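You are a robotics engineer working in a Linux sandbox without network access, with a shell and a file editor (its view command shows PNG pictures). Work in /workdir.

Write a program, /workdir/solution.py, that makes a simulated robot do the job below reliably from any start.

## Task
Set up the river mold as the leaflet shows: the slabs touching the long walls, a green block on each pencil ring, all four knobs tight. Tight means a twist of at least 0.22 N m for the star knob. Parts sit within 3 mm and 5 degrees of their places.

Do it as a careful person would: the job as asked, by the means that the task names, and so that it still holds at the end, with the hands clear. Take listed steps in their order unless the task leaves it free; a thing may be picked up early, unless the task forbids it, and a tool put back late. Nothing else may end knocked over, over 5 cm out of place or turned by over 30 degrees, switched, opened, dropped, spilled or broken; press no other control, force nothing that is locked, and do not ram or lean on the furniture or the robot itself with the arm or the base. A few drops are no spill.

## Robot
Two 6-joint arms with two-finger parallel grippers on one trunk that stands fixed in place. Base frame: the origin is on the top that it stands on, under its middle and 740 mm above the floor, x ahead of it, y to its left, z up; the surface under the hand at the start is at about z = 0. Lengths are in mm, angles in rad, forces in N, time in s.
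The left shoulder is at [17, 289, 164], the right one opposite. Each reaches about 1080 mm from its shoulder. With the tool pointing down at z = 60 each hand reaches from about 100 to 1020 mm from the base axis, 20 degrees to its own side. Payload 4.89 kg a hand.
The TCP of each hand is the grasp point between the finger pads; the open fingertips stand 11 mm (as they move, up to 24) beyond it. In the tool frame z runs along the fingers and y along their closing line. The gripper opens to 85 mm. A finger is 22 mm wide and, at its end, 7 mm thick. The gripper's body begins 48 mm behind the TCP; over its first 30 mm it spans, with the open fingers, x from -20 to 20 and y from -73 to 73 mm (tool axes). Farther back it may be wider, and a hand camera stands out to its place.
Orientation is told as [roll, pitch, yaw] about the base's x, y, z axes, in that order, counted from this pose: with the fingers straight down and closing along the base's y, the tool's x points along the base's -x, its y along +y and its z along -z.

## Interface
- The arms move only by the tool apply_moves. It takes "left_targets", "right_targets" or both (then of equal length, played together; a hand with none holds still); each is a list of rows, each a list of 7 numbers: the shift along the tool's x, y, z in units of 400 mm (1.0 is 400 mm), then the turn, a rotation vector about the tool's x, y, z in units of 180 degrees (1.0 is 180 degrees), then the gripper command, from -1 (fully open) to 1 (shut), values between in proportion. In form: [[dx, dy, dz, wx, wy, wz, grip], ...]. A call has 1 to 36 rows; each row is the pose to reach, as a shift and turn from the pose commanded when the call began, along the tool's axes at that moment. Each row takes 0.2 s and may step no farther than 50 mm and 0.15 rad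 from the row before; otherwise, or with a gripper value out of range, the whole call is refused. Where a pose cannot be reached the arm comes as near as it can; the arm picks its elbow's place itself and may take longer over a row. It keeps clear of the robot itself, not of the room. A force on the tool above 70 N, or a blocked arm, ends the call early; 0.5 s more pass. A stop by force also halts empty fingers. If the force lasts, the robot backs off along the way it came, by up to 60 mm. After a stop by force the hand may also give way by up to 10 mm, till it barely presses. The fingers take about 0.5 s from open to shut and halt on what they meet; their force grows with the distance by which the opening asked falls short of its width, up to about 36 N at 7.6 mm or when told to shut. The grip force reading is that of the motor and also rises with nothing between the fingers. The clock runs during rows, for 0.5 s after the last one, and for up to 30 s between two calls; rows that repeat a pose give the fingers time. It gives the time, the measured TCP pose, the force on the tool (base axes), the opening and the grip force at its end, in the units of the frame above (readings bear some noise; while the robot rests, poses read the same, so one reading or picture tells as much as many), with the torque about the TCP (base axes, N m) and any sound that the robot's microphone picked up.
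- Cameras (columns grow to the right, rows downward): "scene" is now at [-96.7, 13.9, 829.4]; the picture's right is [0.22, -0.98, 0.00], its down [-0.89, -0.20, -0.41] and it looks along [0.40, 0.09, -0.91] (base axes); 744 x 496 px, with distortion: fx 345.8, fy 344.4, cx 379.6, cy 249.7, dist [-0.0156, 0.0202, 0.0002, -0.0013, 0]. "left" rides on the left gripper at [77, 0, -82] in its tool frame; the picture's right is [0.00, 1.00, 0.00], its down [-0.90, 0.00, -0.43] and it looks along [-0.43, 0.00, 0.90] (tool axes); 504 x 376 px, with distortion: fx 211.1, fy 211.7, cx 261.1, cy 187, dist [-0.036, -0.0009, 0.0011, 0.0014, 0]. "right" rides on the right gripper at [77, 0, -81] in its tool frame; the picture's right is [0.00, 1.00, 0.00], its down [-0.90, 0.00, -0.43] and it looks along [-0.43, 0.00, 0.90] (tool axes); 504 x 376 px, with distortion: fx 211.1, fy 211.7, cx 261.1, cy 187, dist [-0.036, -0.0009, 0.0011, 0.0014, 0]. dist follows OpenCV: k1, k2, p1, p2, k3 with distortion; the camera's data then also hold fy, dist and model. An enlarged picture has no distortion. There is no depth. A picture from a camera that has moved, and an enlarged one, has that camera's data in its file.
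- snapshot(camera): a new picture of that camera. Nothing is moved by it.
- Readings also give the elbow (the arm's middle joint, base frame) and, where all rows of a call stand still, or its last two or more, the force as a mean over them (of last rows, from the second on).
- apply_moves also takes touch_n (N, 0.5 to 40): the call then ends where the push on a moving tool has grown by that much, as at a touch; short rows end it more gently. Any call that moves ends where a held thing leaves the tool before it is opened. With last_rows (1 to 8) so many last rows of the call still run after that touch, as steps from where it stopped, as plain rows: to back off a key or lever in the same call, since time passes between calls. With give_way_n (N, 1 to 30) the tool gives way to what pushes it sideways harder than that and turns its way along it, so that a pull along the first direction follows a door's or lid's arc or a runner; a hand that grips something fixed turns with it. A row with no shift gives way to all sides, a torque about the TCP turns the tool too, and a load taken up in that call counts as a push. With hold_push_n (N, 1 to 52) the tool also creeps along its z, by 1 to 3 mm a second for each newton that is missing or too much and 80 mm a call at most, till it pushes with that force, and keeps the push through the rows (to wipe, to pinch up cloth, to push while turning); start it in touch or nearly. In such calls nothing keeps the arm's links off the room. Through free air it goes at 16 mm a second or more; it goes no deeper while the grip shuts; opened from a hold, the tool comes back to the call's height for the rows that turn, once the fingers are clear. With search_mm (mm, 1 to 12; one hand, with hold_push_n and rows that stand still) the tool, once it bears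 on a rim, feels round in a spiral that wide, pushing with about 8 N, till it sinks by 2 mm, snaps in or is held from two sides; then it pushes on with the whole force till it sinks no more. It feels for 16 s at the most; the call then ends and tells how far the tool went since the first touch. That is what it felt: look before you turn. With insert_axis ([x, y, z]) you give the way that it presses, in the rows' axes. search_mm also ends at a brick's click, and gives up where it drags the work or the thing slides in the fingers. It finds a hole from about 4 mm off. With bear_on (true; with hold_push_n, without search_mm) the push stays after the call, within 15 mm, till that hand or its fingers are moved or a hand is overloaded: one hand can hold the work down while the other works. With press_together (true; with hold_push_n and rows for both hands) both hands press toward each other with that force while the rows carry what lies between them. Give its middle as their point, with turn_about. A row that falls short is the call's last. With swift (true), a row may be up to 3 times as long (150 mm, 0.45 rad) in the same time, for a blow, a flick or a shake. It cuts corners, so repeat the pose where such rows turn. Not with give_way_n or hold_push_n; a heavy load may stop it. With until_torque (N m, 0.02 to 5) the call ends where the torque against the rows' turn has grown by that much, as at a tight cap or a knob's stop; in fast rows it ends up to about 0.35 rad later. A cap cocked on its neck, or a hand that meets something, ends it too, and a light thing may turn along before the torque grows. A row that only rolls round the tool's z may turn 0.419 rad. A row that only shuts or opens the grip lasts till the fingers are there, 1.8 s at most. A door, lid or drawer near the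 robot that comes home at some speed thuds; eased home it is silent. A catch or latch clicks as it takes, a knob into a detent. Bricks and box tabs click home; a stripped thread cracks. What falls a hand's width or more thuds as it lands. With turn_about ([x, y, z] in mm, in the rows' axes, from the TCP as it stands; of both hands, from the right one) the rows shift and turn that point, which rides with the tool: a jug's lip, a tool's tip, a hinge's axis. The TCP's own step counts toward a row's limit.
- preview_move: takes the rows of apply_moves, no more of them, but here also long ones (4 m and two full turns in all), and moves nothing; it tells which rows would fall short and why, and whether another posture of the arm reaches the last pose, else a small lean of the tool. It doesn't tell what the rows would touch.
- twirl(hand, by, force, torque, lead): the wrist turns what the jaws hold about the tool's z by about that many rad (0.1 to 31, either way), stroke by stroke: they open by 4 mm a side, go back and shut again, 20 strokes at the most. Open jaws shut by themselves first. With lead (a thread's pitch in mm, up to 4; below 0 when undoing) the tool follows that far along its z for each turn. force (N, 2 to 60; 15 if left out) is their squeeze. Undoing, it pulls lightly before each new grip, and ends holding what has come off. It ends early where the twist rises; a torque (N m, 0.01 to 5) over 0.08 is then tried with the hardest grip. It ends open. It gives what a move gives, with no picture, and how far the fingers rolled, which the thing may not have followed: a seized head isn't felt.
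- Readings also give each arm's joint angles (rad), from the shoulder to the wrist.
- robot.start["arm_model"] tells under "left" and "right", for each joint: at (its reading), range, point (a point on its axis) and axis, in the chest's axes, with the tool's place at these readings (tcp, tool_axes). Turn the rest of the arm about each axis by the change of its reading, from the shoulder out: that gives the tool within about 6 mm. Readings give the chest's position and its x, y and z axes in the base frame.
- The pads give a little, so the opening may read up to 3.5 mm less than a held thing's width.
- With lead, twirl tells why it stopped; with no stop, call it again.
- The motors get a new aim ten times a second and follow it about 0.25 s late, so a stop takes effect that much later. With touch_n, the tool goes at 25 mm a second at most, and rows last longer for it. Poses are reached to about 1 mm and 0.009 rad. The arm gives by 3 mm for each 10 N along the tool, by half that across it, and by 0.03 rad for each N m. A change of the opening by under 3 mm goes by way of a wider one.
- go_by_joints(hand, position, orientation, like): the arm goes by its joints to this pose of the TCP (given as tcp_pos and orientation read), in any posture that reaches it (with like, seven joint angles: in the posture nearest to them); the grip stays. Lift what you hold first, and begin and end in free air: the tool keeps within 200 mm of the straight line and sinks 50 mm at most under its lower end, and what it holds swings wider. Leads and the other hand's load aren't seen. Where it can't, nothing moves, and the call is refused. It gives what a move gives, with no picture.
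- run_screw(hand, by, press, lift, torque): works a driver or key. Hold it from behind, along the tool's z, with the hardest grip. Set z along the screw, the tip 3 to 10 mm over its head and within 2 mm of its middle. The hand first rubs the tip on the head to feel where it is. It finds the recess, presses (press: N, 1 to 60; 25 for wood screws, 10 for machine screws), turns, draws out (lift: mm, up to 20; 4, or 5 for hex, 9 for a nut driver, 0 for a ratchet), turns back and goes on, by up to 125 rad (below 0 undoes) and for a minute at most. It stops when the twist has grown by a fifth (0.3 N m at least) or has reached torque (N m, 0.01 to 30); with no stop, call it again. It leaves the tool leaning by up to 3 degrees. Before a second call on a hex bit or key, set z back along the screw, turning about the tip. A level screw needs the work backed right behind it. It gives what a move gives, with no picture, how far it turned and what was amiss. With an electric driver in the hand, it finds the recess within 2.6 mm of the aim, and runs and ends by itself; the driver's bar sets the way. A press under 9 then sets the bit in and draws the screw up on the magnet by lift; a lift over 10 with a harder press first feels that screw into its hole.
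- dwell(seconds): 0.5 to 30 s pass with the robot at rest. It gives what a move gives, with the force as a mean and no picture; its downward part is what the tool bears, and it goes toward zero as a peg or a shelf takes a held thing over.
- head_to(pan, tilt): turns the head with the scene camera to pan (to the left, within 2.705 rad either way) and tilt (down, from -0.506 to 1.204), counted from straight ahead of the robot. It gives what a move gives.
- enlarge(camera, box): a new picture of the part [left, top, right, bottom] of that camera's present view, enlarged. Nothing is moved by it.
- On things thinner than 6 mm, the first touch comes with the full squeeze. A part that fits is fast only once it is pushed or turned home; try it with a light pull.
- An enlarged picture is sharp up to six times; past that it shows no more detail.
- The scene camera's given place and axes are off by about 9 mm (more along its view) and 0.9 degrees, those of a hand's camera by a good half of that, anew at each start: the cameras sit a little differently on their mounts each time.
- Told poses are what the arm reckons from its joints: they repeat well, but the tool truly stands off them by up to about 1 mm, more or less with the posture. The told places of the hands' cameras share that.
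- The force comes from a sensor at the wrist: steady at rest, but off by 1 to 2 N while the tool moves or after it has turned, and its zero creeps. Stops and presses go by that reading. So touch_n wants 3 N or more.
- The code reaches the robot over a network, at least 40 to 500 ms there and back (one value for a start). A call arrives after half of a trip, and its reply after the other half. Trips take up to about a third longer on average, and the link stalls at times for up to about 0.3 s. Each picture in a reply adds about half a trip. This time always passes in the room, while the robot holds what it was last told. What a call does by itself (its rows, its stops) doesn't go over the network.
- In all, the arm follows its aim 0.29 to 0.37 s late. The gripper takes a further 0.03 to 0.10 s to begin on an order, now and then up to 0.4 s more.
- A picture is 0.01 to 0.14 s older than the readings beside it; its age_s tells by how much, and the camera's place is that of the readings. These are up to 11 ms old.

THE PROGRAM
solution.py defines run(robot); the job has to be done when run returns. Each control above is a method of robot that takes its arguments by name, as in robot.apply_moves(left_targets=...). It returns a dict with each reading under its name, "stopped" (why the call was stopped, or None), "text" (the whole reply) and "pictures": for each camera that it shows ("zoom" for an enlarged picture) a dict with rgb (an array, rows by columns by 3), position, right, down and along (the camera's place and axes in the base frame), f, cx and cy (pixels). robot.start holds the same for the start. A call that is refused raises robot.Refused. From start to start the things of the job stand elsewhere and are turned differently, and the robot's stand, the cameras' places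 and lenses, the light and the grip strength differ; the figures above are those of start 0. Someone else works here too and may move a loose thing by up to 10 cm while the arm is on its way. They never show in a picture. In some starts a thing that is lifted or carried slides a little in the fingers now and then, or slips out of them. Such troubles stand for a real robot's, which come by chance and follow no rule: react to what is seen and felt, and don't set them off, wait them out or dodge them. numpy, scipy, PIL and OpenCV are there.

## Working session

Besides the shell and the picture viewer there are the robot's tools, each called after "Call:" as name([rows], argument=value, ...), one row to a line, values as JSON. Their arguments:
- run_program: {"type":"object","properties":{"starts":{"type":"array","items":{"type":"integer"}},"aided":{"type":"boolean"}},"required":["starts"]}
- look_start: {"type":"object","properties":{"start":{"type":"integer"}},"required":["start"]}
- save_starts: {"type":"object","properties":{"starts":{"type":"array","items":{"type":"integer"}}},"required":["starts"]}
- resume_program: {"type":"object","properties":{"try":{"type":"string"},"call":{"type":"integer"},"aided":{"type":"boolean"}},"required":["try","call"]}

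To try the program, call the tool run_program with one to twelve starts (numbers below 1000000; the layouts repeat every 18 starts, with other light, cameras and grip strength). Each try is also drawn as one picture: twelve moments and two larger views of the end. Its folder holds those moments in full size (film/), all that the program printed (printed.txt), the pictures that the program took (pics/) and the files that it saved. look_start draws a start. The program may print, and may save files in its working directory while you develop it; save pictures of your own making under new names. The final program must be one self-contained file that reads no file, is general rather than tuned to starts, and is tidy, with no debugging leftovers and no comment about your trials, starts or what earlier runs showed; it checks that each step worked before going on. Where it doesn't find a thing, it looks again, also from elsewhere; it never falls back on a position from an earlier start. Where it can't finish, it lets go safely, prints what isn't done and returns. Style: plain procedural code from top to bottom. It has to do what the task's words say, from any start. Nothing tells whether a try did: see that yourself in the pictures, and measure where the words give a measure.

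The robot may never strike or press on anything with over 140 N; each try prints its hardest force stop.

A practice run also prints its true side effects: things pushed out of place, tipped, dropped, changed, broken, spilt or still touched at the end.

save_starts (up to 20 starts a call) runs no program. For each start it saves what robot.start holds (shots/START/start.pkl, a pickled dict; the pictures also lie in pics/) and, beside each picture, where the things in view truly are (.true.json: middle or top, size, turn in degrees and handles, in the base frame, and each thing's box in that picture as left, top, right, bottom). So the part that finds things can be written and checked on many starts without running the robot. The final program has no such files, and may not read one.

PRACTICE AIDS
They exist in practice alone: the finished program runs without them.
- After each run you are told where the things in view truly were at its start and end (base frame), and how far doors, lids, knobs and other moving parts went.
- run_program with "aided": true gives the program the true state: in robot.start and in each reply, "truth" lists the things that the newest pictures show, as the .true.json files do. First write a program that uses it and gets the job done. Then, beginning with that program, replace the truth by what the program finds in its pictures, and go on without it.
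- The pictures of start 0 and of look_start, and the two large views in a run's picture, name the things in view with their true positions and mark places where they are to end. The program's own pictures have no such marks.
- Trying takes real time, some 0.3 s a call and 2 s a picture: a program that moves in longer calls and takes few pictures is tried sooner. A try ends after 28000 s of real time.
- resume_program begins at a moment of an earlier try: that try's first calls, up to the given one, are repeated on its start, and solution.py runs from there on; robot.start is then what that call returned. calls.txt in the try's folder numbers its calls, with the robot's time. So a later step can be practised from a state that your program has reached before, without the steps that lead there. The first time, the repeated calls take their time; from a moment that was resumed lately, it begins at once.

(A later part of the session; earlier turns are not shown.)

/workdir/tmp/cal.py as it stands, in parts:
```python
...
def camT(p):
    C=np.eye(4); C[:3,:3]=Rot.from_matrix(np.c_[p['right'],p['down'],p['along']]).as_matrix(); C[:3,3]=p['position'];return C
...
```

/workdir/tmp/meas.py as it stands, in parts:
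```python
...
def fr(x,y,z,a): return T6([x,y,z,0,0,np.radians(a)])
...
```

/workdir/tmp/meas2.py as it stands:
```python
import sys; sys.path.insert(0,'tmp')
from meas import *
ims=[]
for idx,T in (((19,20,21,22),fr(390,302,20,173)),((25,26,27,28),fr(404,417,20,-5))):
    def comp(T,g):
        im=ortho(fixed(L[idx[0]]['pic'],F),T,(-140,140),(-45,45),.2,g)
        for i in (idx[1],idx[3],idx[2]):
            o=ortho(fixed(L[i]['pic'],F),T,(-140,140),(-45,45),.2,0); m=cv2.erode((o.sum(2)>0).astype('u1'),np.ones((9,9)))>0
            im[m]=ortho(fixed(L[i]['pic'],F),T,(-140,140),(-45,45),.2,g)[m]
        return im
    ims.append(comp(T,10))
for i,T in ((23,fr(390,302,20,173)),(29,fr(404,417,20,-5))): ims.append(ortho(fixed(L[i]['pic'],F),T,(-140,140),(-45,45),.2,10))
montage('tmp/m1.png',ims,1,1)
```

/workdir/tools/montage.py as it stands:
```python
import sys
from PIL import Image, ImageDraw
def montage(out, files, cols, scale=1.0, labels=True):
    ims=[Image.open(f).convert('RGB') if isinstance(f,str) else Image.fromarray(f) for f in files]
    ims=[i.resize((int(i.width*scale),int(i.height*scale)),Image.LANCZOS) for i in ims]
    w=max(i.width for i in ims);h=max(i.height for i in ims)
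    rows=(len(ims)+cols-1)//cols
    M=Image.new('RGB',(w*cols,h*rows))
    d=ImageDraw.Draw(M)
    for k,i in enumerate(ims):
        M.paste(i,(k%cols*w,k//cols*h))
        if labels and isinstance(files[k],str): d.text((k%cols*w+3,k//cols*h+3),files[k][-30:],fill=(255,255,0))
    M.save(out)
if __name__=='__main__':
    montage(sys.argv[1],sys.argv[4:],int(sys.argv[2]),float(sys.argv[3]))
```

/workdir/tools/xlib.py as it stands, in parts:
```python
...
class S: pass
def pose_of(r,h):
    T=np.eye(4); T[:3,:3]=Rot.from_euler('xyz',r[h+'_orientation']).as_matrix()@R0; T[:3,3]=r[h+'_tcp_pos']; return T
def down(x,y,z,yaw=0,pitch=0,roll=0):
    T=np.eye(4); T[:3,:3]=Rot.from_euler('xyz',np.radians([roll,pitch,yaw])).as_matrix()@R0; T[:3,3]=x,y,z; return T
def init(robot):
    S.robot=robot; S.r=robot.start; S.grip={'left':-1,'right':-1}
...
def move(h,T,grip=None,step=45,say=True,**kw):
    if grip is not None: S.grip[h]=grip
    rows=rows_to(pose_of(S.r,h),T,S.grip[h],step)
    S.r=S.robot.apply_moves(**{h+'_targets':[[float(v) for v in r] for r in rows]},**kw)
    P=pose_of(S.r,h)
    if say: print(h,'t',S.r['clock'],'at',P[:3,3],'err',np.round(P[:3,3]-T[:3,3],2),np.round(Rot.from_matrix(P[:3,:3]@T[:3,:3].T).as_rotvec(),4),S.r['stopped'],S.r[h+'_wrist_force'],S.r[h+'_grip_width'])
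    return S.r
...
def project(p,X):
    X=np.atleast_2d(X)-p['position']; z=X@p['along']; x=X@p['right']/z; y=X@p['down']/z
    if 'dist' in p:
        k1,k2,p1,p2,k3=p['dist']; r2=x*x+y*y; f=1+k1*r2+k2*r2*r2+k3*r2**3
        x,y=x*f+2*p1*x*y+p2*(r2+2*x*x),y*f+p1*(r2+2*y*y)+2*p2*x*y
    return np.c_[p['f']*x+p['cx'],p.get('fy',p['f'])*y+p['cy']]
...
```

View /workdir/tmp/m1.png

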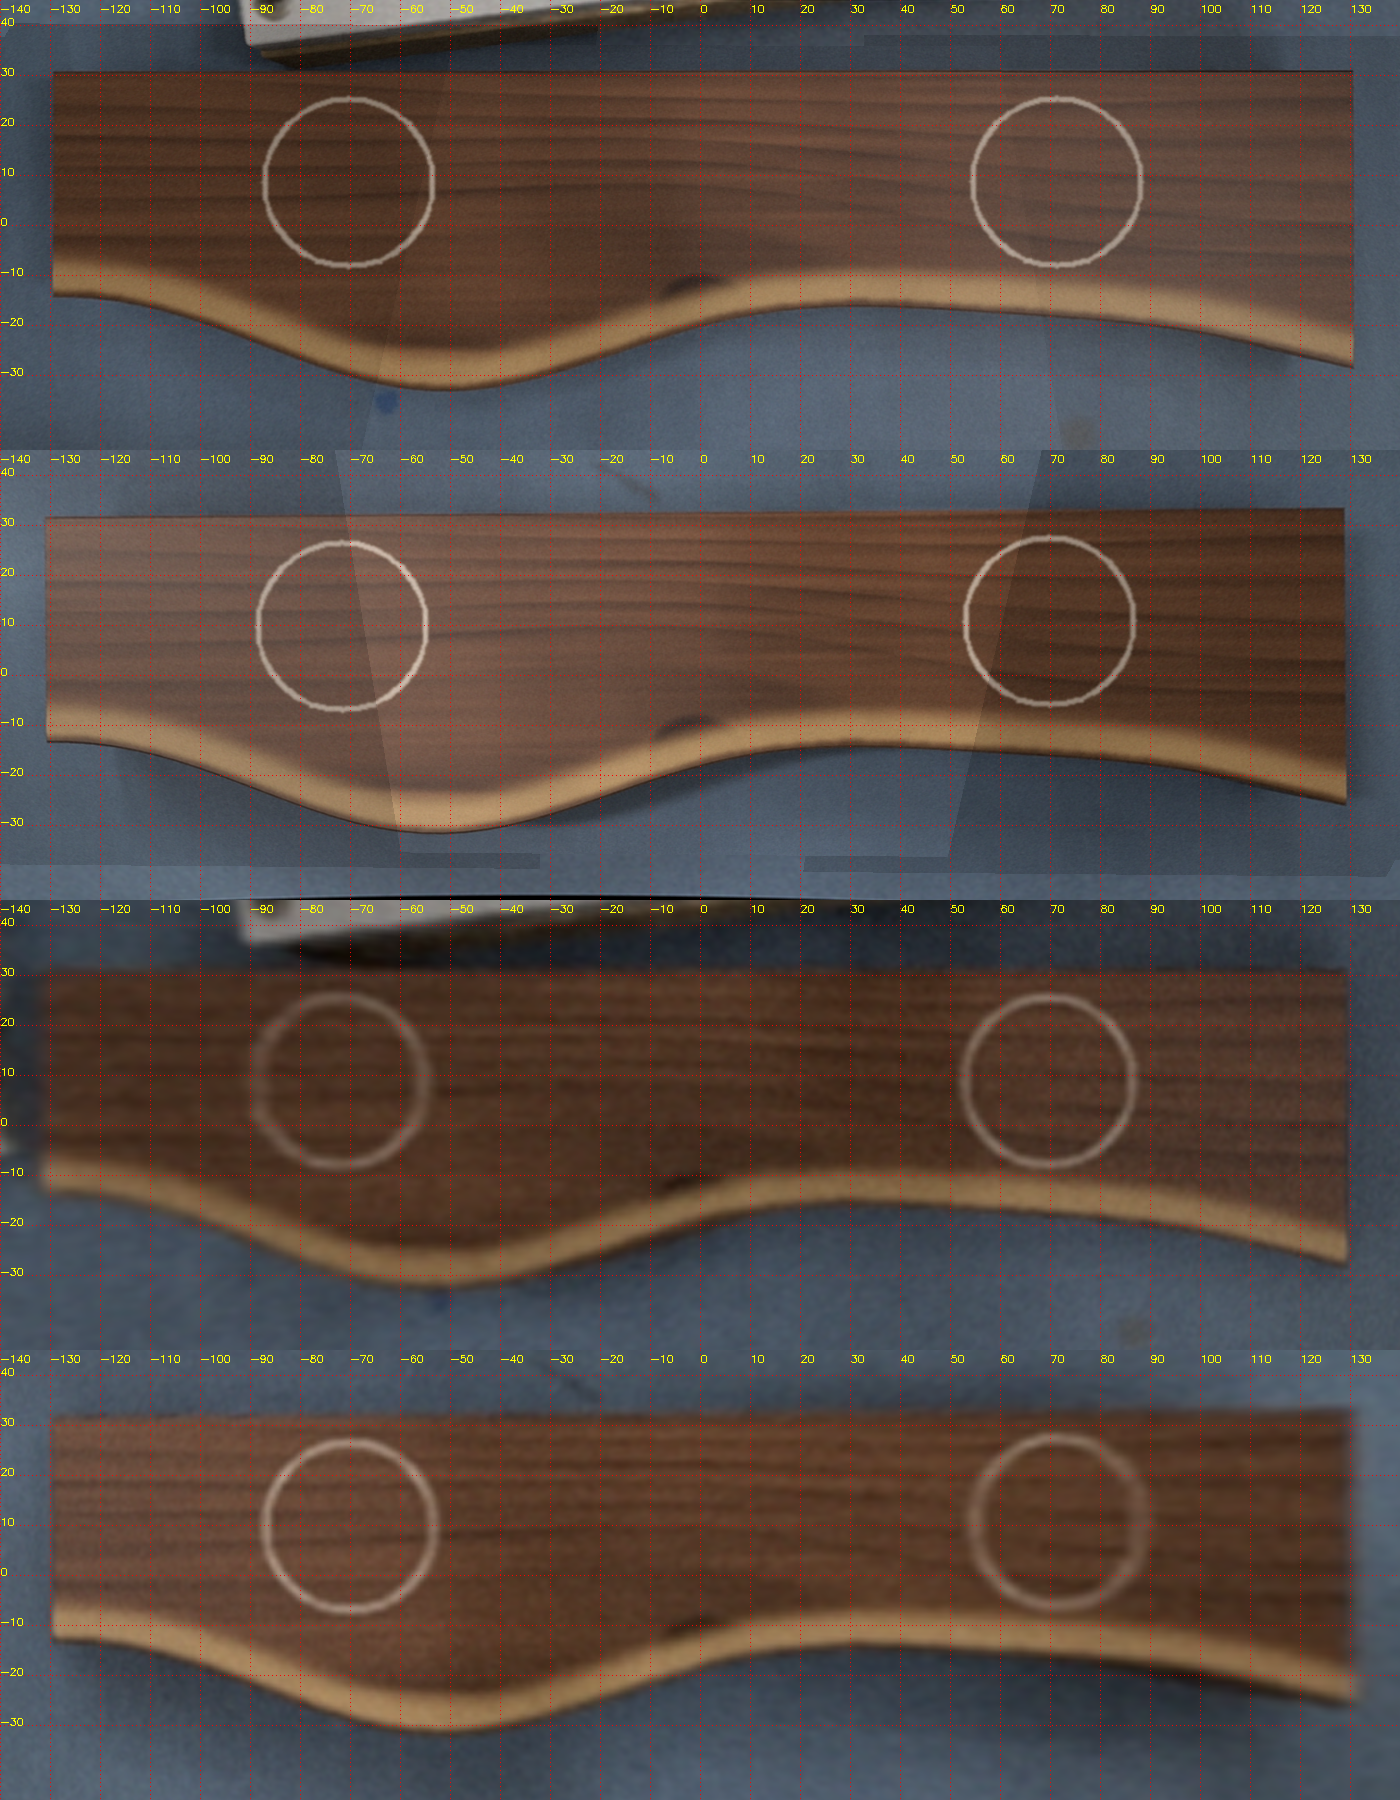

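```bash
cd /workdir; cat >> tmp/meas2.py <<'E'
T=fr(404,417,21.3,-5)@fr(-0.9,0.85,0,0.4)
idx=(25,26,27,28); im=comp(T,0).astype(float)
f=np.log((im[...,0]+5)/(im[...,2]+5))>0
ys=np.arange(45,-45,-.2);xs=np.arange(-140,140,.2)
print([ (int(x),round(float(ys[f[:,int((x+140)*5)]].max()),1),round(float(ys[f[:,int((x+140)*5)]].min()),1)) for x in np.linspace(-128,128,21)])
print(xs[f[200]].min(),xs[f[200]].max())
M=[];
for l in L:
    if l['tag'] in('plate','slab') and 'dist' in l['pic']:
        C=camT(l['pic']);P=pose_of(l['r'],'left');M.append((C,P))
def res(v,full=False):
    r=[]
    for C,P in M:
        Q=C@T6(v); r.append(np.r_[P[:3,3]-Q[:3,3]-v[6:9],100*Rot.from_matrix(P[:3,:3]@Q[:3,:3].T).as_rotvec()])
    return np.array(r) if full else np.ravel(r)
C,P=M[0];D=np.linalg.inv(C)@P
s=least_squares(res,np.r_[D[:3,3],Rot.from_matrix(D[:3,:3]).as_rotvec(),0,0,0]);np.set_printoptions(precision=4);print(np.linalg.inv(T6(s.x)),s.x[6:]);np.set_printoptions(precision=2);print(res(s.x,True))
E
python3 tmp/meas2.py
cat tools/xlib.py - > solution.py <<'E'
def cam(h):
    p=S.robot.snapshot(camera=h)['pictures'][h]; return p['position'],p['along'],p['right']
def run(robot):
    init(robot)
    move('left',down(450,100,330),say=False)
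    move('left',down(370,90,150,0),say=False)
    def rel(d,n=1,pad=0,**kw):
        rows=[[-d[0]*k/n/400,d[1]*k/n/400,-d[2]*k/n/400,0,0,0,-1] for k in list(range(1,n+1))+[n]*pad]
        S.r=robot.apply_moves(left_targets=rows,**kw); print(d,n,pad,kw,S.r['clock'],S.r['left_tcp_pos'],S.r['left_orientation'])
    def dw():
        S.r=robot.dwell(seconds=1); print('dwell',S.r['clock'],S.r['left_tcp_pos'],S.r['left_orientation'])
    print(S.r['left_tcp_pos'],S.r['left_orientation']);dw();dw()
    rel([0,0,0]);rel([0,0,0]);dw()
    for i in range(4): rel([0.3,0,0])
    for i in range(4): rel([-0.3,0,0])
    dw()
    for i in range(3):
        rel([0,0,-10],2);rel([0,0,10],2)
    for i in range(3):
        rel([0,0,-10],5,3,touch_n=8);rel([0,0,10],5,3)
    rel([50,0,0],2);dw();rel([-50,0,0],2);dw();rel([0,50,0],2);dw();rel([0,-50,0],2);dw()
    move('left',down(370,300,250,0),say=False)
    for x,z,y0 in ((620,60,-430),(520,60,-410),(440,60,-380),(380,80,-345),(470,300,-400),(350,300,-330)):
        move('right',down(x,y0-0,z,0),say=False)
        r=move('right',down(x,y0-120,z,0),step=4)
        print(r['right_joint angles'])
        move('right',down(x,y0+20,z,0),say=False)
E
```

```text
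fix [ 5.89  3.29 -2.05] [-0.04 -0.26 -0.17] plate [367.62  90.61  19.49] [ 0.07 -0.05  0.  ] size [217.32 327.17] bias 0.20256396267458518
[(198, 0.1), (179, 0.11), (189, 0.07), (155, 0.06), (157, 0.11), (142, 0.17), (172, 0.09), (130, 0.07), (146, 0.13), (114, 0.07), (150, 0.21), (95, 0.15), (108, 0.18)]
[(-128, 31.6, -13.2), (-115, 31.4, -14.2), (-102, 31.6, -17.4), (-89, 31.6, -22.0), (-76, 31.6, -27.0), (-64, 31.6, -30.6), (-51, 31.6, -32.0), (-38, 31.6, -30.6), (-25, 31.6, -27.4), (-12, 31.6, -23.0), (0, 31.6, -19.2), (12, 31.6, -16.6), (25, 31.6, -15.6), (38, 31.6, -15.4), (51, 31.6, -16.2), (64, 31.6, -16.8), (76, 31.6, -18.0), (89, 31.6, -19.2), (102, 31.4, -21.4), (115, 31.4, -24.6), (128, 31.4, -27.4)]
-128.80000000000064 128.79999999998472
[[ -0.0011  -0.9027  -0.4303  76.8942]
 [  1.      -0.001   -0.0005  -0.0002]
 [  0.      -0.4303   0.9027 -81.2544]
 [  0.       0.       0.       1.    ]] [ 0.1496 -0.5535 -1.4633]
[[ 0.13  0.03 -0.01  0.05  0.03 -0.09]
 [-0.09  0.29  0.08 -0.05 -0.04  0.01]
 [ 0.14  0.17 -0.16 -0.16 -0.    0.  ]
 [ 0.   -0.24 -0.1   0.14 -0.07 -0.06]
 [-0.01 -0.03 -0.07  0.03 -0.01  0.11]
 [ 0.14 -0.18 -0.04  0.04 -0.01 -0.03]
 [-0.12  0.01 -0.06  0.12  0.08  0.01]
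 [-0.21  0.14  0.13 -0.04 -0.11 -0.04]
 [-0.26 -0.02  0.24  0.1  -0.    0.04]
 [ 0.08  0.08 -0.25  0.1   0.01 -0.01]
 [ 0.14  0.08 -0.01  0.03  0.09  0.11]
 [ 0.03 -0.07  0.01 -0.   -0.08 -0.04]
 [ 0.22 -0.   -0.03  0.08 -0.01  0.04]
 [ 0.03 -0.14  0.1  -0.01 -0.04 -0.07]
 [ 0.05 -0.1   0.04 -0.14  0.12  0.04]
 [-0.09  0.    0.17  0.07  0.03 -0.02]
 [-0.19 -0.02 -0.06  0.03  0.11  0.04]]
```

Call:
run_program(starts=[7], aided=true)

```text
start 7: the program ran to its end; ended at 104 s after 55 calls; force stops 0; side effects: none; picture: runs/006_start7/film.png
truly, at the start (base frame, mm): walnut slab middle [398.0, 311.0, 10.0], turned -1.0 degrees; short wall middle [166.0, -87.0, 22.0], turned -3.0 degrees; clamp bar middle [490.0, -267.0, 7.0], turned -82.0 degrees; walnut slab middle [383.0, 405.0, 10.0], turned 0.0 degrees; short wall middle [641.0, -154.0, 22.0], turned 65.0 degrees; clamp bar middle [469.0, -333.0, 7.0], turned -88.0 degrees; hold-down block middle [281.0, -151.0, 12.0], turned -109.0 degrees; hold-down block middle [331.0, -271.0, 12.0], turned -144.0 degrees; hold-down block middle [215.0, -186.0, 12.0], turned -5.0 degrees; hold-down block middle [195.0, 102.0, 12.0], turned -100.0 degrees; star knob middle [61.0, -292.0, 10.0], turned -154.0 degrees; star knob middle [68.0, -178.0, 10.0], turned -88.0 degrees; star knob middle [441.0, -137.0, 10.0], turned -126.0 degrees; star knob middle [242.0, -391.0, 10.0], turned 145.0 degrees; leaflet middle [647.0, 148.0, 133.0], turned -90.0 degrees
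truly, at the end (base frame, mm): walnut slab middle [398.0, 311.0, 10.0], turned -1.0 degrees; long wall middle [303.0, 497.0, 22.0], turned 9.0 degrees; short wall middle [166.0, -87.0, 22.0], turned -3.0 degrees; clamp bar middle [490.0, -267.0, 7.0], turned -82.0 degrees; walnut slab middle [383.0, 405.0, 10.0], turned 0.0 degrees; long wall middle [416.0, 604.0, 22.0], turned -167.0 degrees; short wall middle [641.0, -154.0, 22.0], turned 65.0 degrees; clamp bar middle [469.0, -333.0, 7.0], turned -88.0 degrees; hold-down block middle [281.0, -151.0, 12.0], turned -109.0 degrees; hold-down block middle [331.0, -271.0, 12.0], turned -144.0 degrees; hold-down block middle [215.0, -186.0, 12.0], turned -5.0 degrees; hold-down block middle [195.0, 102.0, 12.0], turned -100.0 degrees; star knob middle [68.0, -178.0, 10.0], turned -88.0 degrees; star knob middle [441.0, -137.0, 10.0], turned -126.0 degrees; star knob middle [242.0, -391.0, 10.0], turned 145.0 degrees; leaflet middle [647.0, 148.0, 133.0], turned -90.0 degrees
0, 10] 2 0 {} 21.0 [369.1, 90.5, 150.5] [0.0, 0.0, 0.002]
[0, 0, -10] 2 0 {} 22.1 [369.1, 90.4, 140.2] [0.0, 0.0, 0.002]
[0, 0, 10] 2 0 {} 23.2 [369.2, 90.4, 150.4] [0.0, 0.0, 0.002]
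[0, 0, -10] 2 0 {} 24.4 [369.1, 90.5, 140.0] [0.0, 0.0, 0.002]
[0, 0, 10] 2 0 {} 25.5 [369.0, 90.5, 150.3] [0.0, 0.0, 0.002]
[0, 0, -10] 5 3 {'touch_n': 8} 27.8 [369.4, 90.4, 140.7] [0.0, 0.0, 0.002]
[0, 0, 10] 5 3 {} 30.1 [369.2, 90.5, 150.7] [0.0, 0.0, 0.002]
[0, 0, -10] 5 3 {'touch_n': 8} 32.5 [369.2, 90.5, 140.1] [0.0, 0.0, 0.002]
[0, 0, 10] 5 3 {} 34.8 [369.2, 90.4, 150.2] [0.0, 0.0, 0.002]
[0, 0, -10] 5 3 {'touch_n': 8} 37.1 [369.9, 90.7, 140.1] [0.0, 0.0, 0.002]
[0, 0, 10] 5 3 {} 39.4 [369.7, 90.6, 150.6] [0.0, 0.0, 0.002]
[50, 0, 0] 2 0 {} 40.5 [420.1, 90.9, 150.5] [0.0, 0.002, 0.002]
dwell 42.1 [419.8, 90.9, 150.5] [0.0, 0.0, 0.002]
[-50, 0, 0] 2 0 {} 43.2 [369.5, 90.3, 150.2] [0.0, -0.002, 0.002]
dwell 44.8 [369.6, 90.3, 150.0] [0.0, 0.0, 0.002]
[0, 50, 0] 2 0 {} 45.9 [369.4, 140.6, 150.8] [-0.004, 0.0, 0.002]
dwell 47.5 [369.4, 140.3, 150.7] [0.0, 0.0, 0.001]
[0, -50, 0] 2 0 {} 48.6 [369.4, 90.2, 150.6] [0.003, 0.0, 0.002]
dwell 50.2 [369.4, 90.4, 150.4] [0.0, 0.0, 0.002]
right t 61.4 at [ 620.5 -550.3   60.3] err [ 0.5 -0.3  0.3] [ 0.    -0.001  0.   ] None [-0.2, 0.6, 0.1] 85.3
[-0.463, 0.389, 0.0, 1.888, 2.281, 1.571, -0.463]
right t 69.2 at [ 520.1 -486.6   60.1] err [ 0.1 43.4  0.1] [-0.005  0.     0.   ] stopped in row 23 (right hand): the arm was blocked (forearm on something outside); the commanded pose is now the measured one [-0.1, -0.1, 0.3] 85.3
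[-0.435, 0.168, 0.0, 2.201, 2.372, 1.574, -0.435]
right t 78.4 at [ 439.6 -499.8   60.1] err [-0.4  0.2  0.1] [ 0.002 -0.    -0.002] None [0.0, 0.0, 0.4] 85.3
[-0.56, -0.007, 0.0, 2.398, 2.391, 1.569, -0.56]
right t 85.3 at [ 384.6 -380.8   79.5] err [ 4.6 84.2 -0.5] [0.002 0.005 0.002] stopped in row 15 (right hand): the arm was blocked (forearm on something outside); the commanded pose is now the measured one [-0.3, -0.5, 1.0] 85.3
[-0.302, -0.232, 0.0, 2.513, 2.276, 1.571, -0.304]
right t 95.0 at [ 470.1 -519.5  299.7] err [ 0.1  0.5 -0.3] [0.    0.001 0.   ] None [-0.4, 0.9, 0.1] 85.3
[-0.56, -0.213, 0.0, 1.88, 1.665, 1.571, -0.562]
right t 102.8 at [ 351.1 -381.4  299.5] err [ 1.1 68.6 -0.5] [0.004 0.007 0.004] stopped in row 18 (right hand): the arm was blocked (forearm on something outside); the commanded pose is now the measured one [0.1, -0.5, 0.0] 85.3
[-0.344, -0.569, 0.0, 2.087, 1.511, 1.569, -0.347]
```

```bash
cd /workdir; head -c 1800 runs/*_start7/printed.txt
```

```text
[369.9, 90.5, 150.5] [0.002, 0.0, 0.002]
dwell 4.8 [369.6, 90.6, 150.3] [0.0, 0.0, 0.002]
dwell 6.4 [369.6, 90.6, 150.3] [0.0, 0.0, 0.002]
[0, 0, 0] 1 0 {} 7.3 [369.6, 90.6, 150.3] [0.0, 0.0, 0.002]
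[0, 0, 0] 1 0 {} 8.2 [369.6, 90.6, 150.3] [0.0, 0.0, 0.002]
dwell 9.8 [369.6, 90.6, 150.3] [0.0, 0.0, 0.002]
[0.3, 0, 0] 1 0 {} 10.7 [369.6, 90.6, 150.3] [0.0, 0.0, 0.002]
[0.3, 0, 0] 1 0 {} 11.7 [370.5, 90.6, 150.5] [0.0, 0.0, 0.002]
[0.3, 0, 0] 1 0 {} 12.6 [370.3, 90.5, 150.5] [0.0, 0.0, 0.002]
[0.3, 0, 0] 1 0 {} 13.5 [370.3, 90.5, 150.5] [0.0, 0.0, 0.002]
[-0.3, 0, 0] 1 0 {} 14.4 [370.3, 90.5, 150.5] [0.0, 0.0, 0.002]
[-0.3, 0, 0] 1 0 {} 15.3 [370.3, 90.5, 150.5] [0.0, 0.0, 0.002]
[-0.3, 0, 0] 1 0 {} 16.2 [370.3, 90.6, 150.5] [0.0, 0.0, 0.002]
[-0.3, 0, 0] 1 0 {} 17.2 [369.3, 90.3, 150.4] [0.0, 0.0, 0.002]
dwell 18.8 [369.3, 90.3, 150.4] [0.0, 0.0, 0.002]
[0, 0, -10] 2 0 {} 19.9 [369.0, 90.6, 139.9] [0.0, 0.0, 0.002]
[0, 0, 10] 2 0 {} 21.0 [369.1, 90.5, 150.5] [0.0, 0.0, 0.002]
[0, 0, -10] 2 0 {} 22.1 [369.1, 90.4, 140.2] [0.0, 0.0, 0.002]
[0, 0, 10] 2 0 {} 23.2 [369.2, 90.4, 150.4] [0.0, 0.0, 0.002]
[0, 0, -10] 2 0 {} 24.4 [369.1, 90.5, 140.0] [0.0, 0.0, 0.002]
[0, 0, 10] 2 0 {} 25.5 [369.0, 90.5, 150.3] [0.0, 0.0, 0.002]
[0, 0, -10] 5 3 {'touch_n': 8} 27.8 [369.4, 90.4, 140.7] [0.0, 0.0, 0.002]
[0, 0, 10] 5 3 {} 30.1 [369.2, 90.5, 150.7] [0.0, 0.0, 0.002]
[0, 0, -10] 5 3 {'touch_n': 8} 32.5 [369.2, 90.5, 140.1] [0.0, 0.0, 0.002]
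[0, 0, 10] 5 3 {} 34.8 [369.2, 90.4, 150.2] [0.0, 0.0, 0.002]
[0, 0, -10] 5 3 {'touch_n': 8} 37.1 [369.9, 90.7, 140.1] [0.0, 0.0, 0.002]
[0, 0, 10] 5 3 {} 39.4 [369.7, 90.6, 150.6] [0.0, 0.0, 0.002]
[50, 0, 0] 2 0 {} 40.5 [420.1, 90.9, 150.5] [0.0, 0.002, 0.002]
dwell 42.1 [419.8, 90.9, 150.5] [0.0, 0.0, 0.002]
[-50, 0, 0] 2 0 {} 43.2 [369.5, 90
```

```bash
cd /workdir
cat > tmp/col.py <<'E'
import sys,json; sys.path.insert(0,'tmp')
from tri import *
from montage import montage
np.set_printoptions(suppress=True,precision=2,linewidth=200)
ims=[]
for s in range(18):
    d=pickle.load(open(f'shots/{s}/start.pkl','rb'))
    for c in ('scene','right','left'):
        p=d['pictures'][c]; I=cv2.GaussianBlur(p['rgb'].astype('f4'),(0,0),.8)
        def samp(X):
            uv=project(p,X).round().astype(int); H,W=I.shape[:2]
            ok=(uv[:,0]>0)&(uv[:,0]<W)&(uv[:,1]>0)&(uv[:,1]<(H if c=='scene' else 215)); return I[uv[ok,1],uv[ok,0]]
        g=np.random.rand(2000,3)
        t=samp(g*[600,350,0]+[100,-480,0]) if c!='left' else samp(g*[600,1000,0]+[100,-400,0]); w=samp(g*[150,200,0]+[300,-30,18])
        t=t[np.log(t[:,0]+4)-np.log(t[:,2]+4)<np.percentile(np.log(t[:,0]+4)-np.log(t[:,2]+4),70 if c!='left' else 40)]
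        t=np.median(t,0); w=np.median(w,0) if len(w)>30 else t*np.nan
        print(s,c,t.round(),w.round(),np.log(w/t),end=' | ' if c!='left' else '\n')
        if c=='right' and s<12:
            Lg=np.log((I+8)/(t+8)); f=Lg[...,0]-Lg[...,2]
            ims.append(np.vstack([p['rgb'][:250],cv2.applyColorMap(np.clip(f*250+60,0,255).astype('u1'),cv2.COLORMAP_JET)[:250,:,::-1]]))
montage('tmp/m1.png',ims,4,0.95)
E
python3 tmp/col.py
```

```text
0 scene [ 83.  97. 110.] [182. 180. 174.] [0.79 0.62 0.46] | 0 right [115. 129. 144.] [239. 231. 224.] [0.73 0.58 0.45] | 0 left [ 81.  97. 112.] [nan nan nan] [nan nan nan]
1 scene [ 97. 115. 133.] [209. 209. 208.] [0.77 0.6  0.44] | 1 right [ 96. 114. 134.] [219. 220. 222.] [0.82 0.65 0.5 ] | 1 left [ 83. 103. 122.] [179. 188. 189.] [0.77 0.6  0.44]
2 scene [69. 82. 98.] [160. 161. 162.] [0.85 0.67 0.5 ] | 2 right [ 93. 109. 127.] [222. 222. 220.] [0.87 0.71 0.55] | 2 left [ 90. 101. 116.] [201. 194. 192.] [0.81 0.66 0.5 ]
3 scene [ 78.  90. 109.] [181. 177. 180.] [0.84 0.67 0.51] | 3 right [106. 128. 150.] [232. 238. 239.] [0.78 0.62 0.47] | 3 left [ 78.  90. 102.] [193. 189. 183.] [0.91 0.74 0.58]
4 scene [ 72.  86. 102.] [175. 175. 176.] [0.88 0.71 0.55] | 4 right [115. 131. 149.] [238. 235. 234.] [0.73 0.58 0.45] | 4 left [ 90. 104. 121.] [185. 183. 183.] [0.72 0.57 0.42]
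5 scene [ 81.  93. 108.] [192. 188. 186.] [0.87 0.7  0.54] | 5 right [104. 121. 140.] [233. 228. 227.] [0.8  0.64 0.49] | 5 left [ 72.  90. 109.] [nan nan nan] [nan nan nan]
6 scene [ 79.  95. 113.] [178. 180. 181.] [0.81 0.64 0.47] | 6 right [114. 135. 156.] [229. 234. 237.] [0.69 0.55 0.42] | 6 left [ 82.  95. 111.] [171. 169. 169.] [0.74 0.57 0.42]
7 scene [ 89. 106. 125.] [186. 188. 190.] [0.74 0.58 0.42] | 7 right [145. 159. 178.] [nan nan nan] [nan nan nan] | 7 left [ 89. 103. 120.] [192. 189. 189.] [0.77 0.61 0.45]
8 scene [106. 107. 113.] [241. 208. 187.] [0.82 0.66 0.51] | 8 right [136. 155. 172.] [245. 246. 246.] [0.59 0.46 0.36] | 8 left [103. 117. 131.] [224. 219. 212.] [0.78 0.62 0.48]
9 scene [ 83.  95. 102.] [175. 168. 154.] [0.74 0.57 0.42] | 9 right [117. 133. 141.] [228. 224. 209.] [0.67 0.52 0.39] | 9 left [ 98. 110. 120.] [185. 178. 166.] [0.64 0.48 0.33]
10 scene [ 89. 107. 127.] [203. 205. 207.] [0.82 0.65 0.49] | 10 right [105. 126. 150.] [229. 233. 236.] [0.78 0.61 0.45] | 10 left [ 91. 111. 133.] [210. 216. 223.] [0.83 0.66 0.51]
11 scene [ 87.  95. 108.] [198. 183. 178.] [0.83 0.66 0.5 ] | 11 right [103. 120. 142.] [239. 239. 241.] [0.85 0.69 0.53] | 11 left [ 85.  98. 113.] [192. 190. 188.] [0.81 0.66 0.51]
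12 scene [ 88. 100. 111.] [180. 172. 162.] [0.71 0.54 0.38] | 12 right [111. 131. 150.] [220. 220. 220.] [0.69 0.52 0.38] | 12 left [ 94. 114. 132.] [182. 183. 181.] [0.65 0.48 0.31]
13 scene [ 83. 101. 120.] [191. 195. 197.] [0.83 0.66 0.5 ] | 13 right [108. 132. 150.] [232. 238. 234.] [0.76 0.59 0.44] | 13 left [ 89. 106. 129.] [197. 198. 206.] [0.8  0.63 0.47]
14 scene [ 68.  81. 100.] [158. 159. 166.] [0.84 0.67 0.51] | 14 right [150. 169. 196.] [nan nan nan] [nan nan nan] | 14 left [75. 83. 98.] [164. 157. 159.] [0.79 0.64 0.49]
15 scene [106. 123. 148.] [227. 221. 225.] [0.76 0.59 0.42] | 15 right [125. 151. 182.] [255. 255. 255.] [0.71 0.53 0.34] | 15 left [111. 131. 157.] [249. 247. 252.] [0.8  0.64 0.48]
16 scene [61. 73. 88.] [149. 149. 151.] [0.89 0.71 0.54] | 16 right [117. 136. 162.] [254. 252. 254.] [0.77 0.62 0.45] | 16 left [ 81.  99. 122.] [167. 171. 179.] [0.72 0.55 0.38]
17 scene [103. 122. 144.] [225. 225. 227.] [0.79 0.61 0.45] | 17 right [103. 126. 149.] [254. 254. 254.] [0.9  0.7  0.54] | 17 left [102. 119. 140.] [225. 222. 223.] [0.79 0.63 0.47]
```

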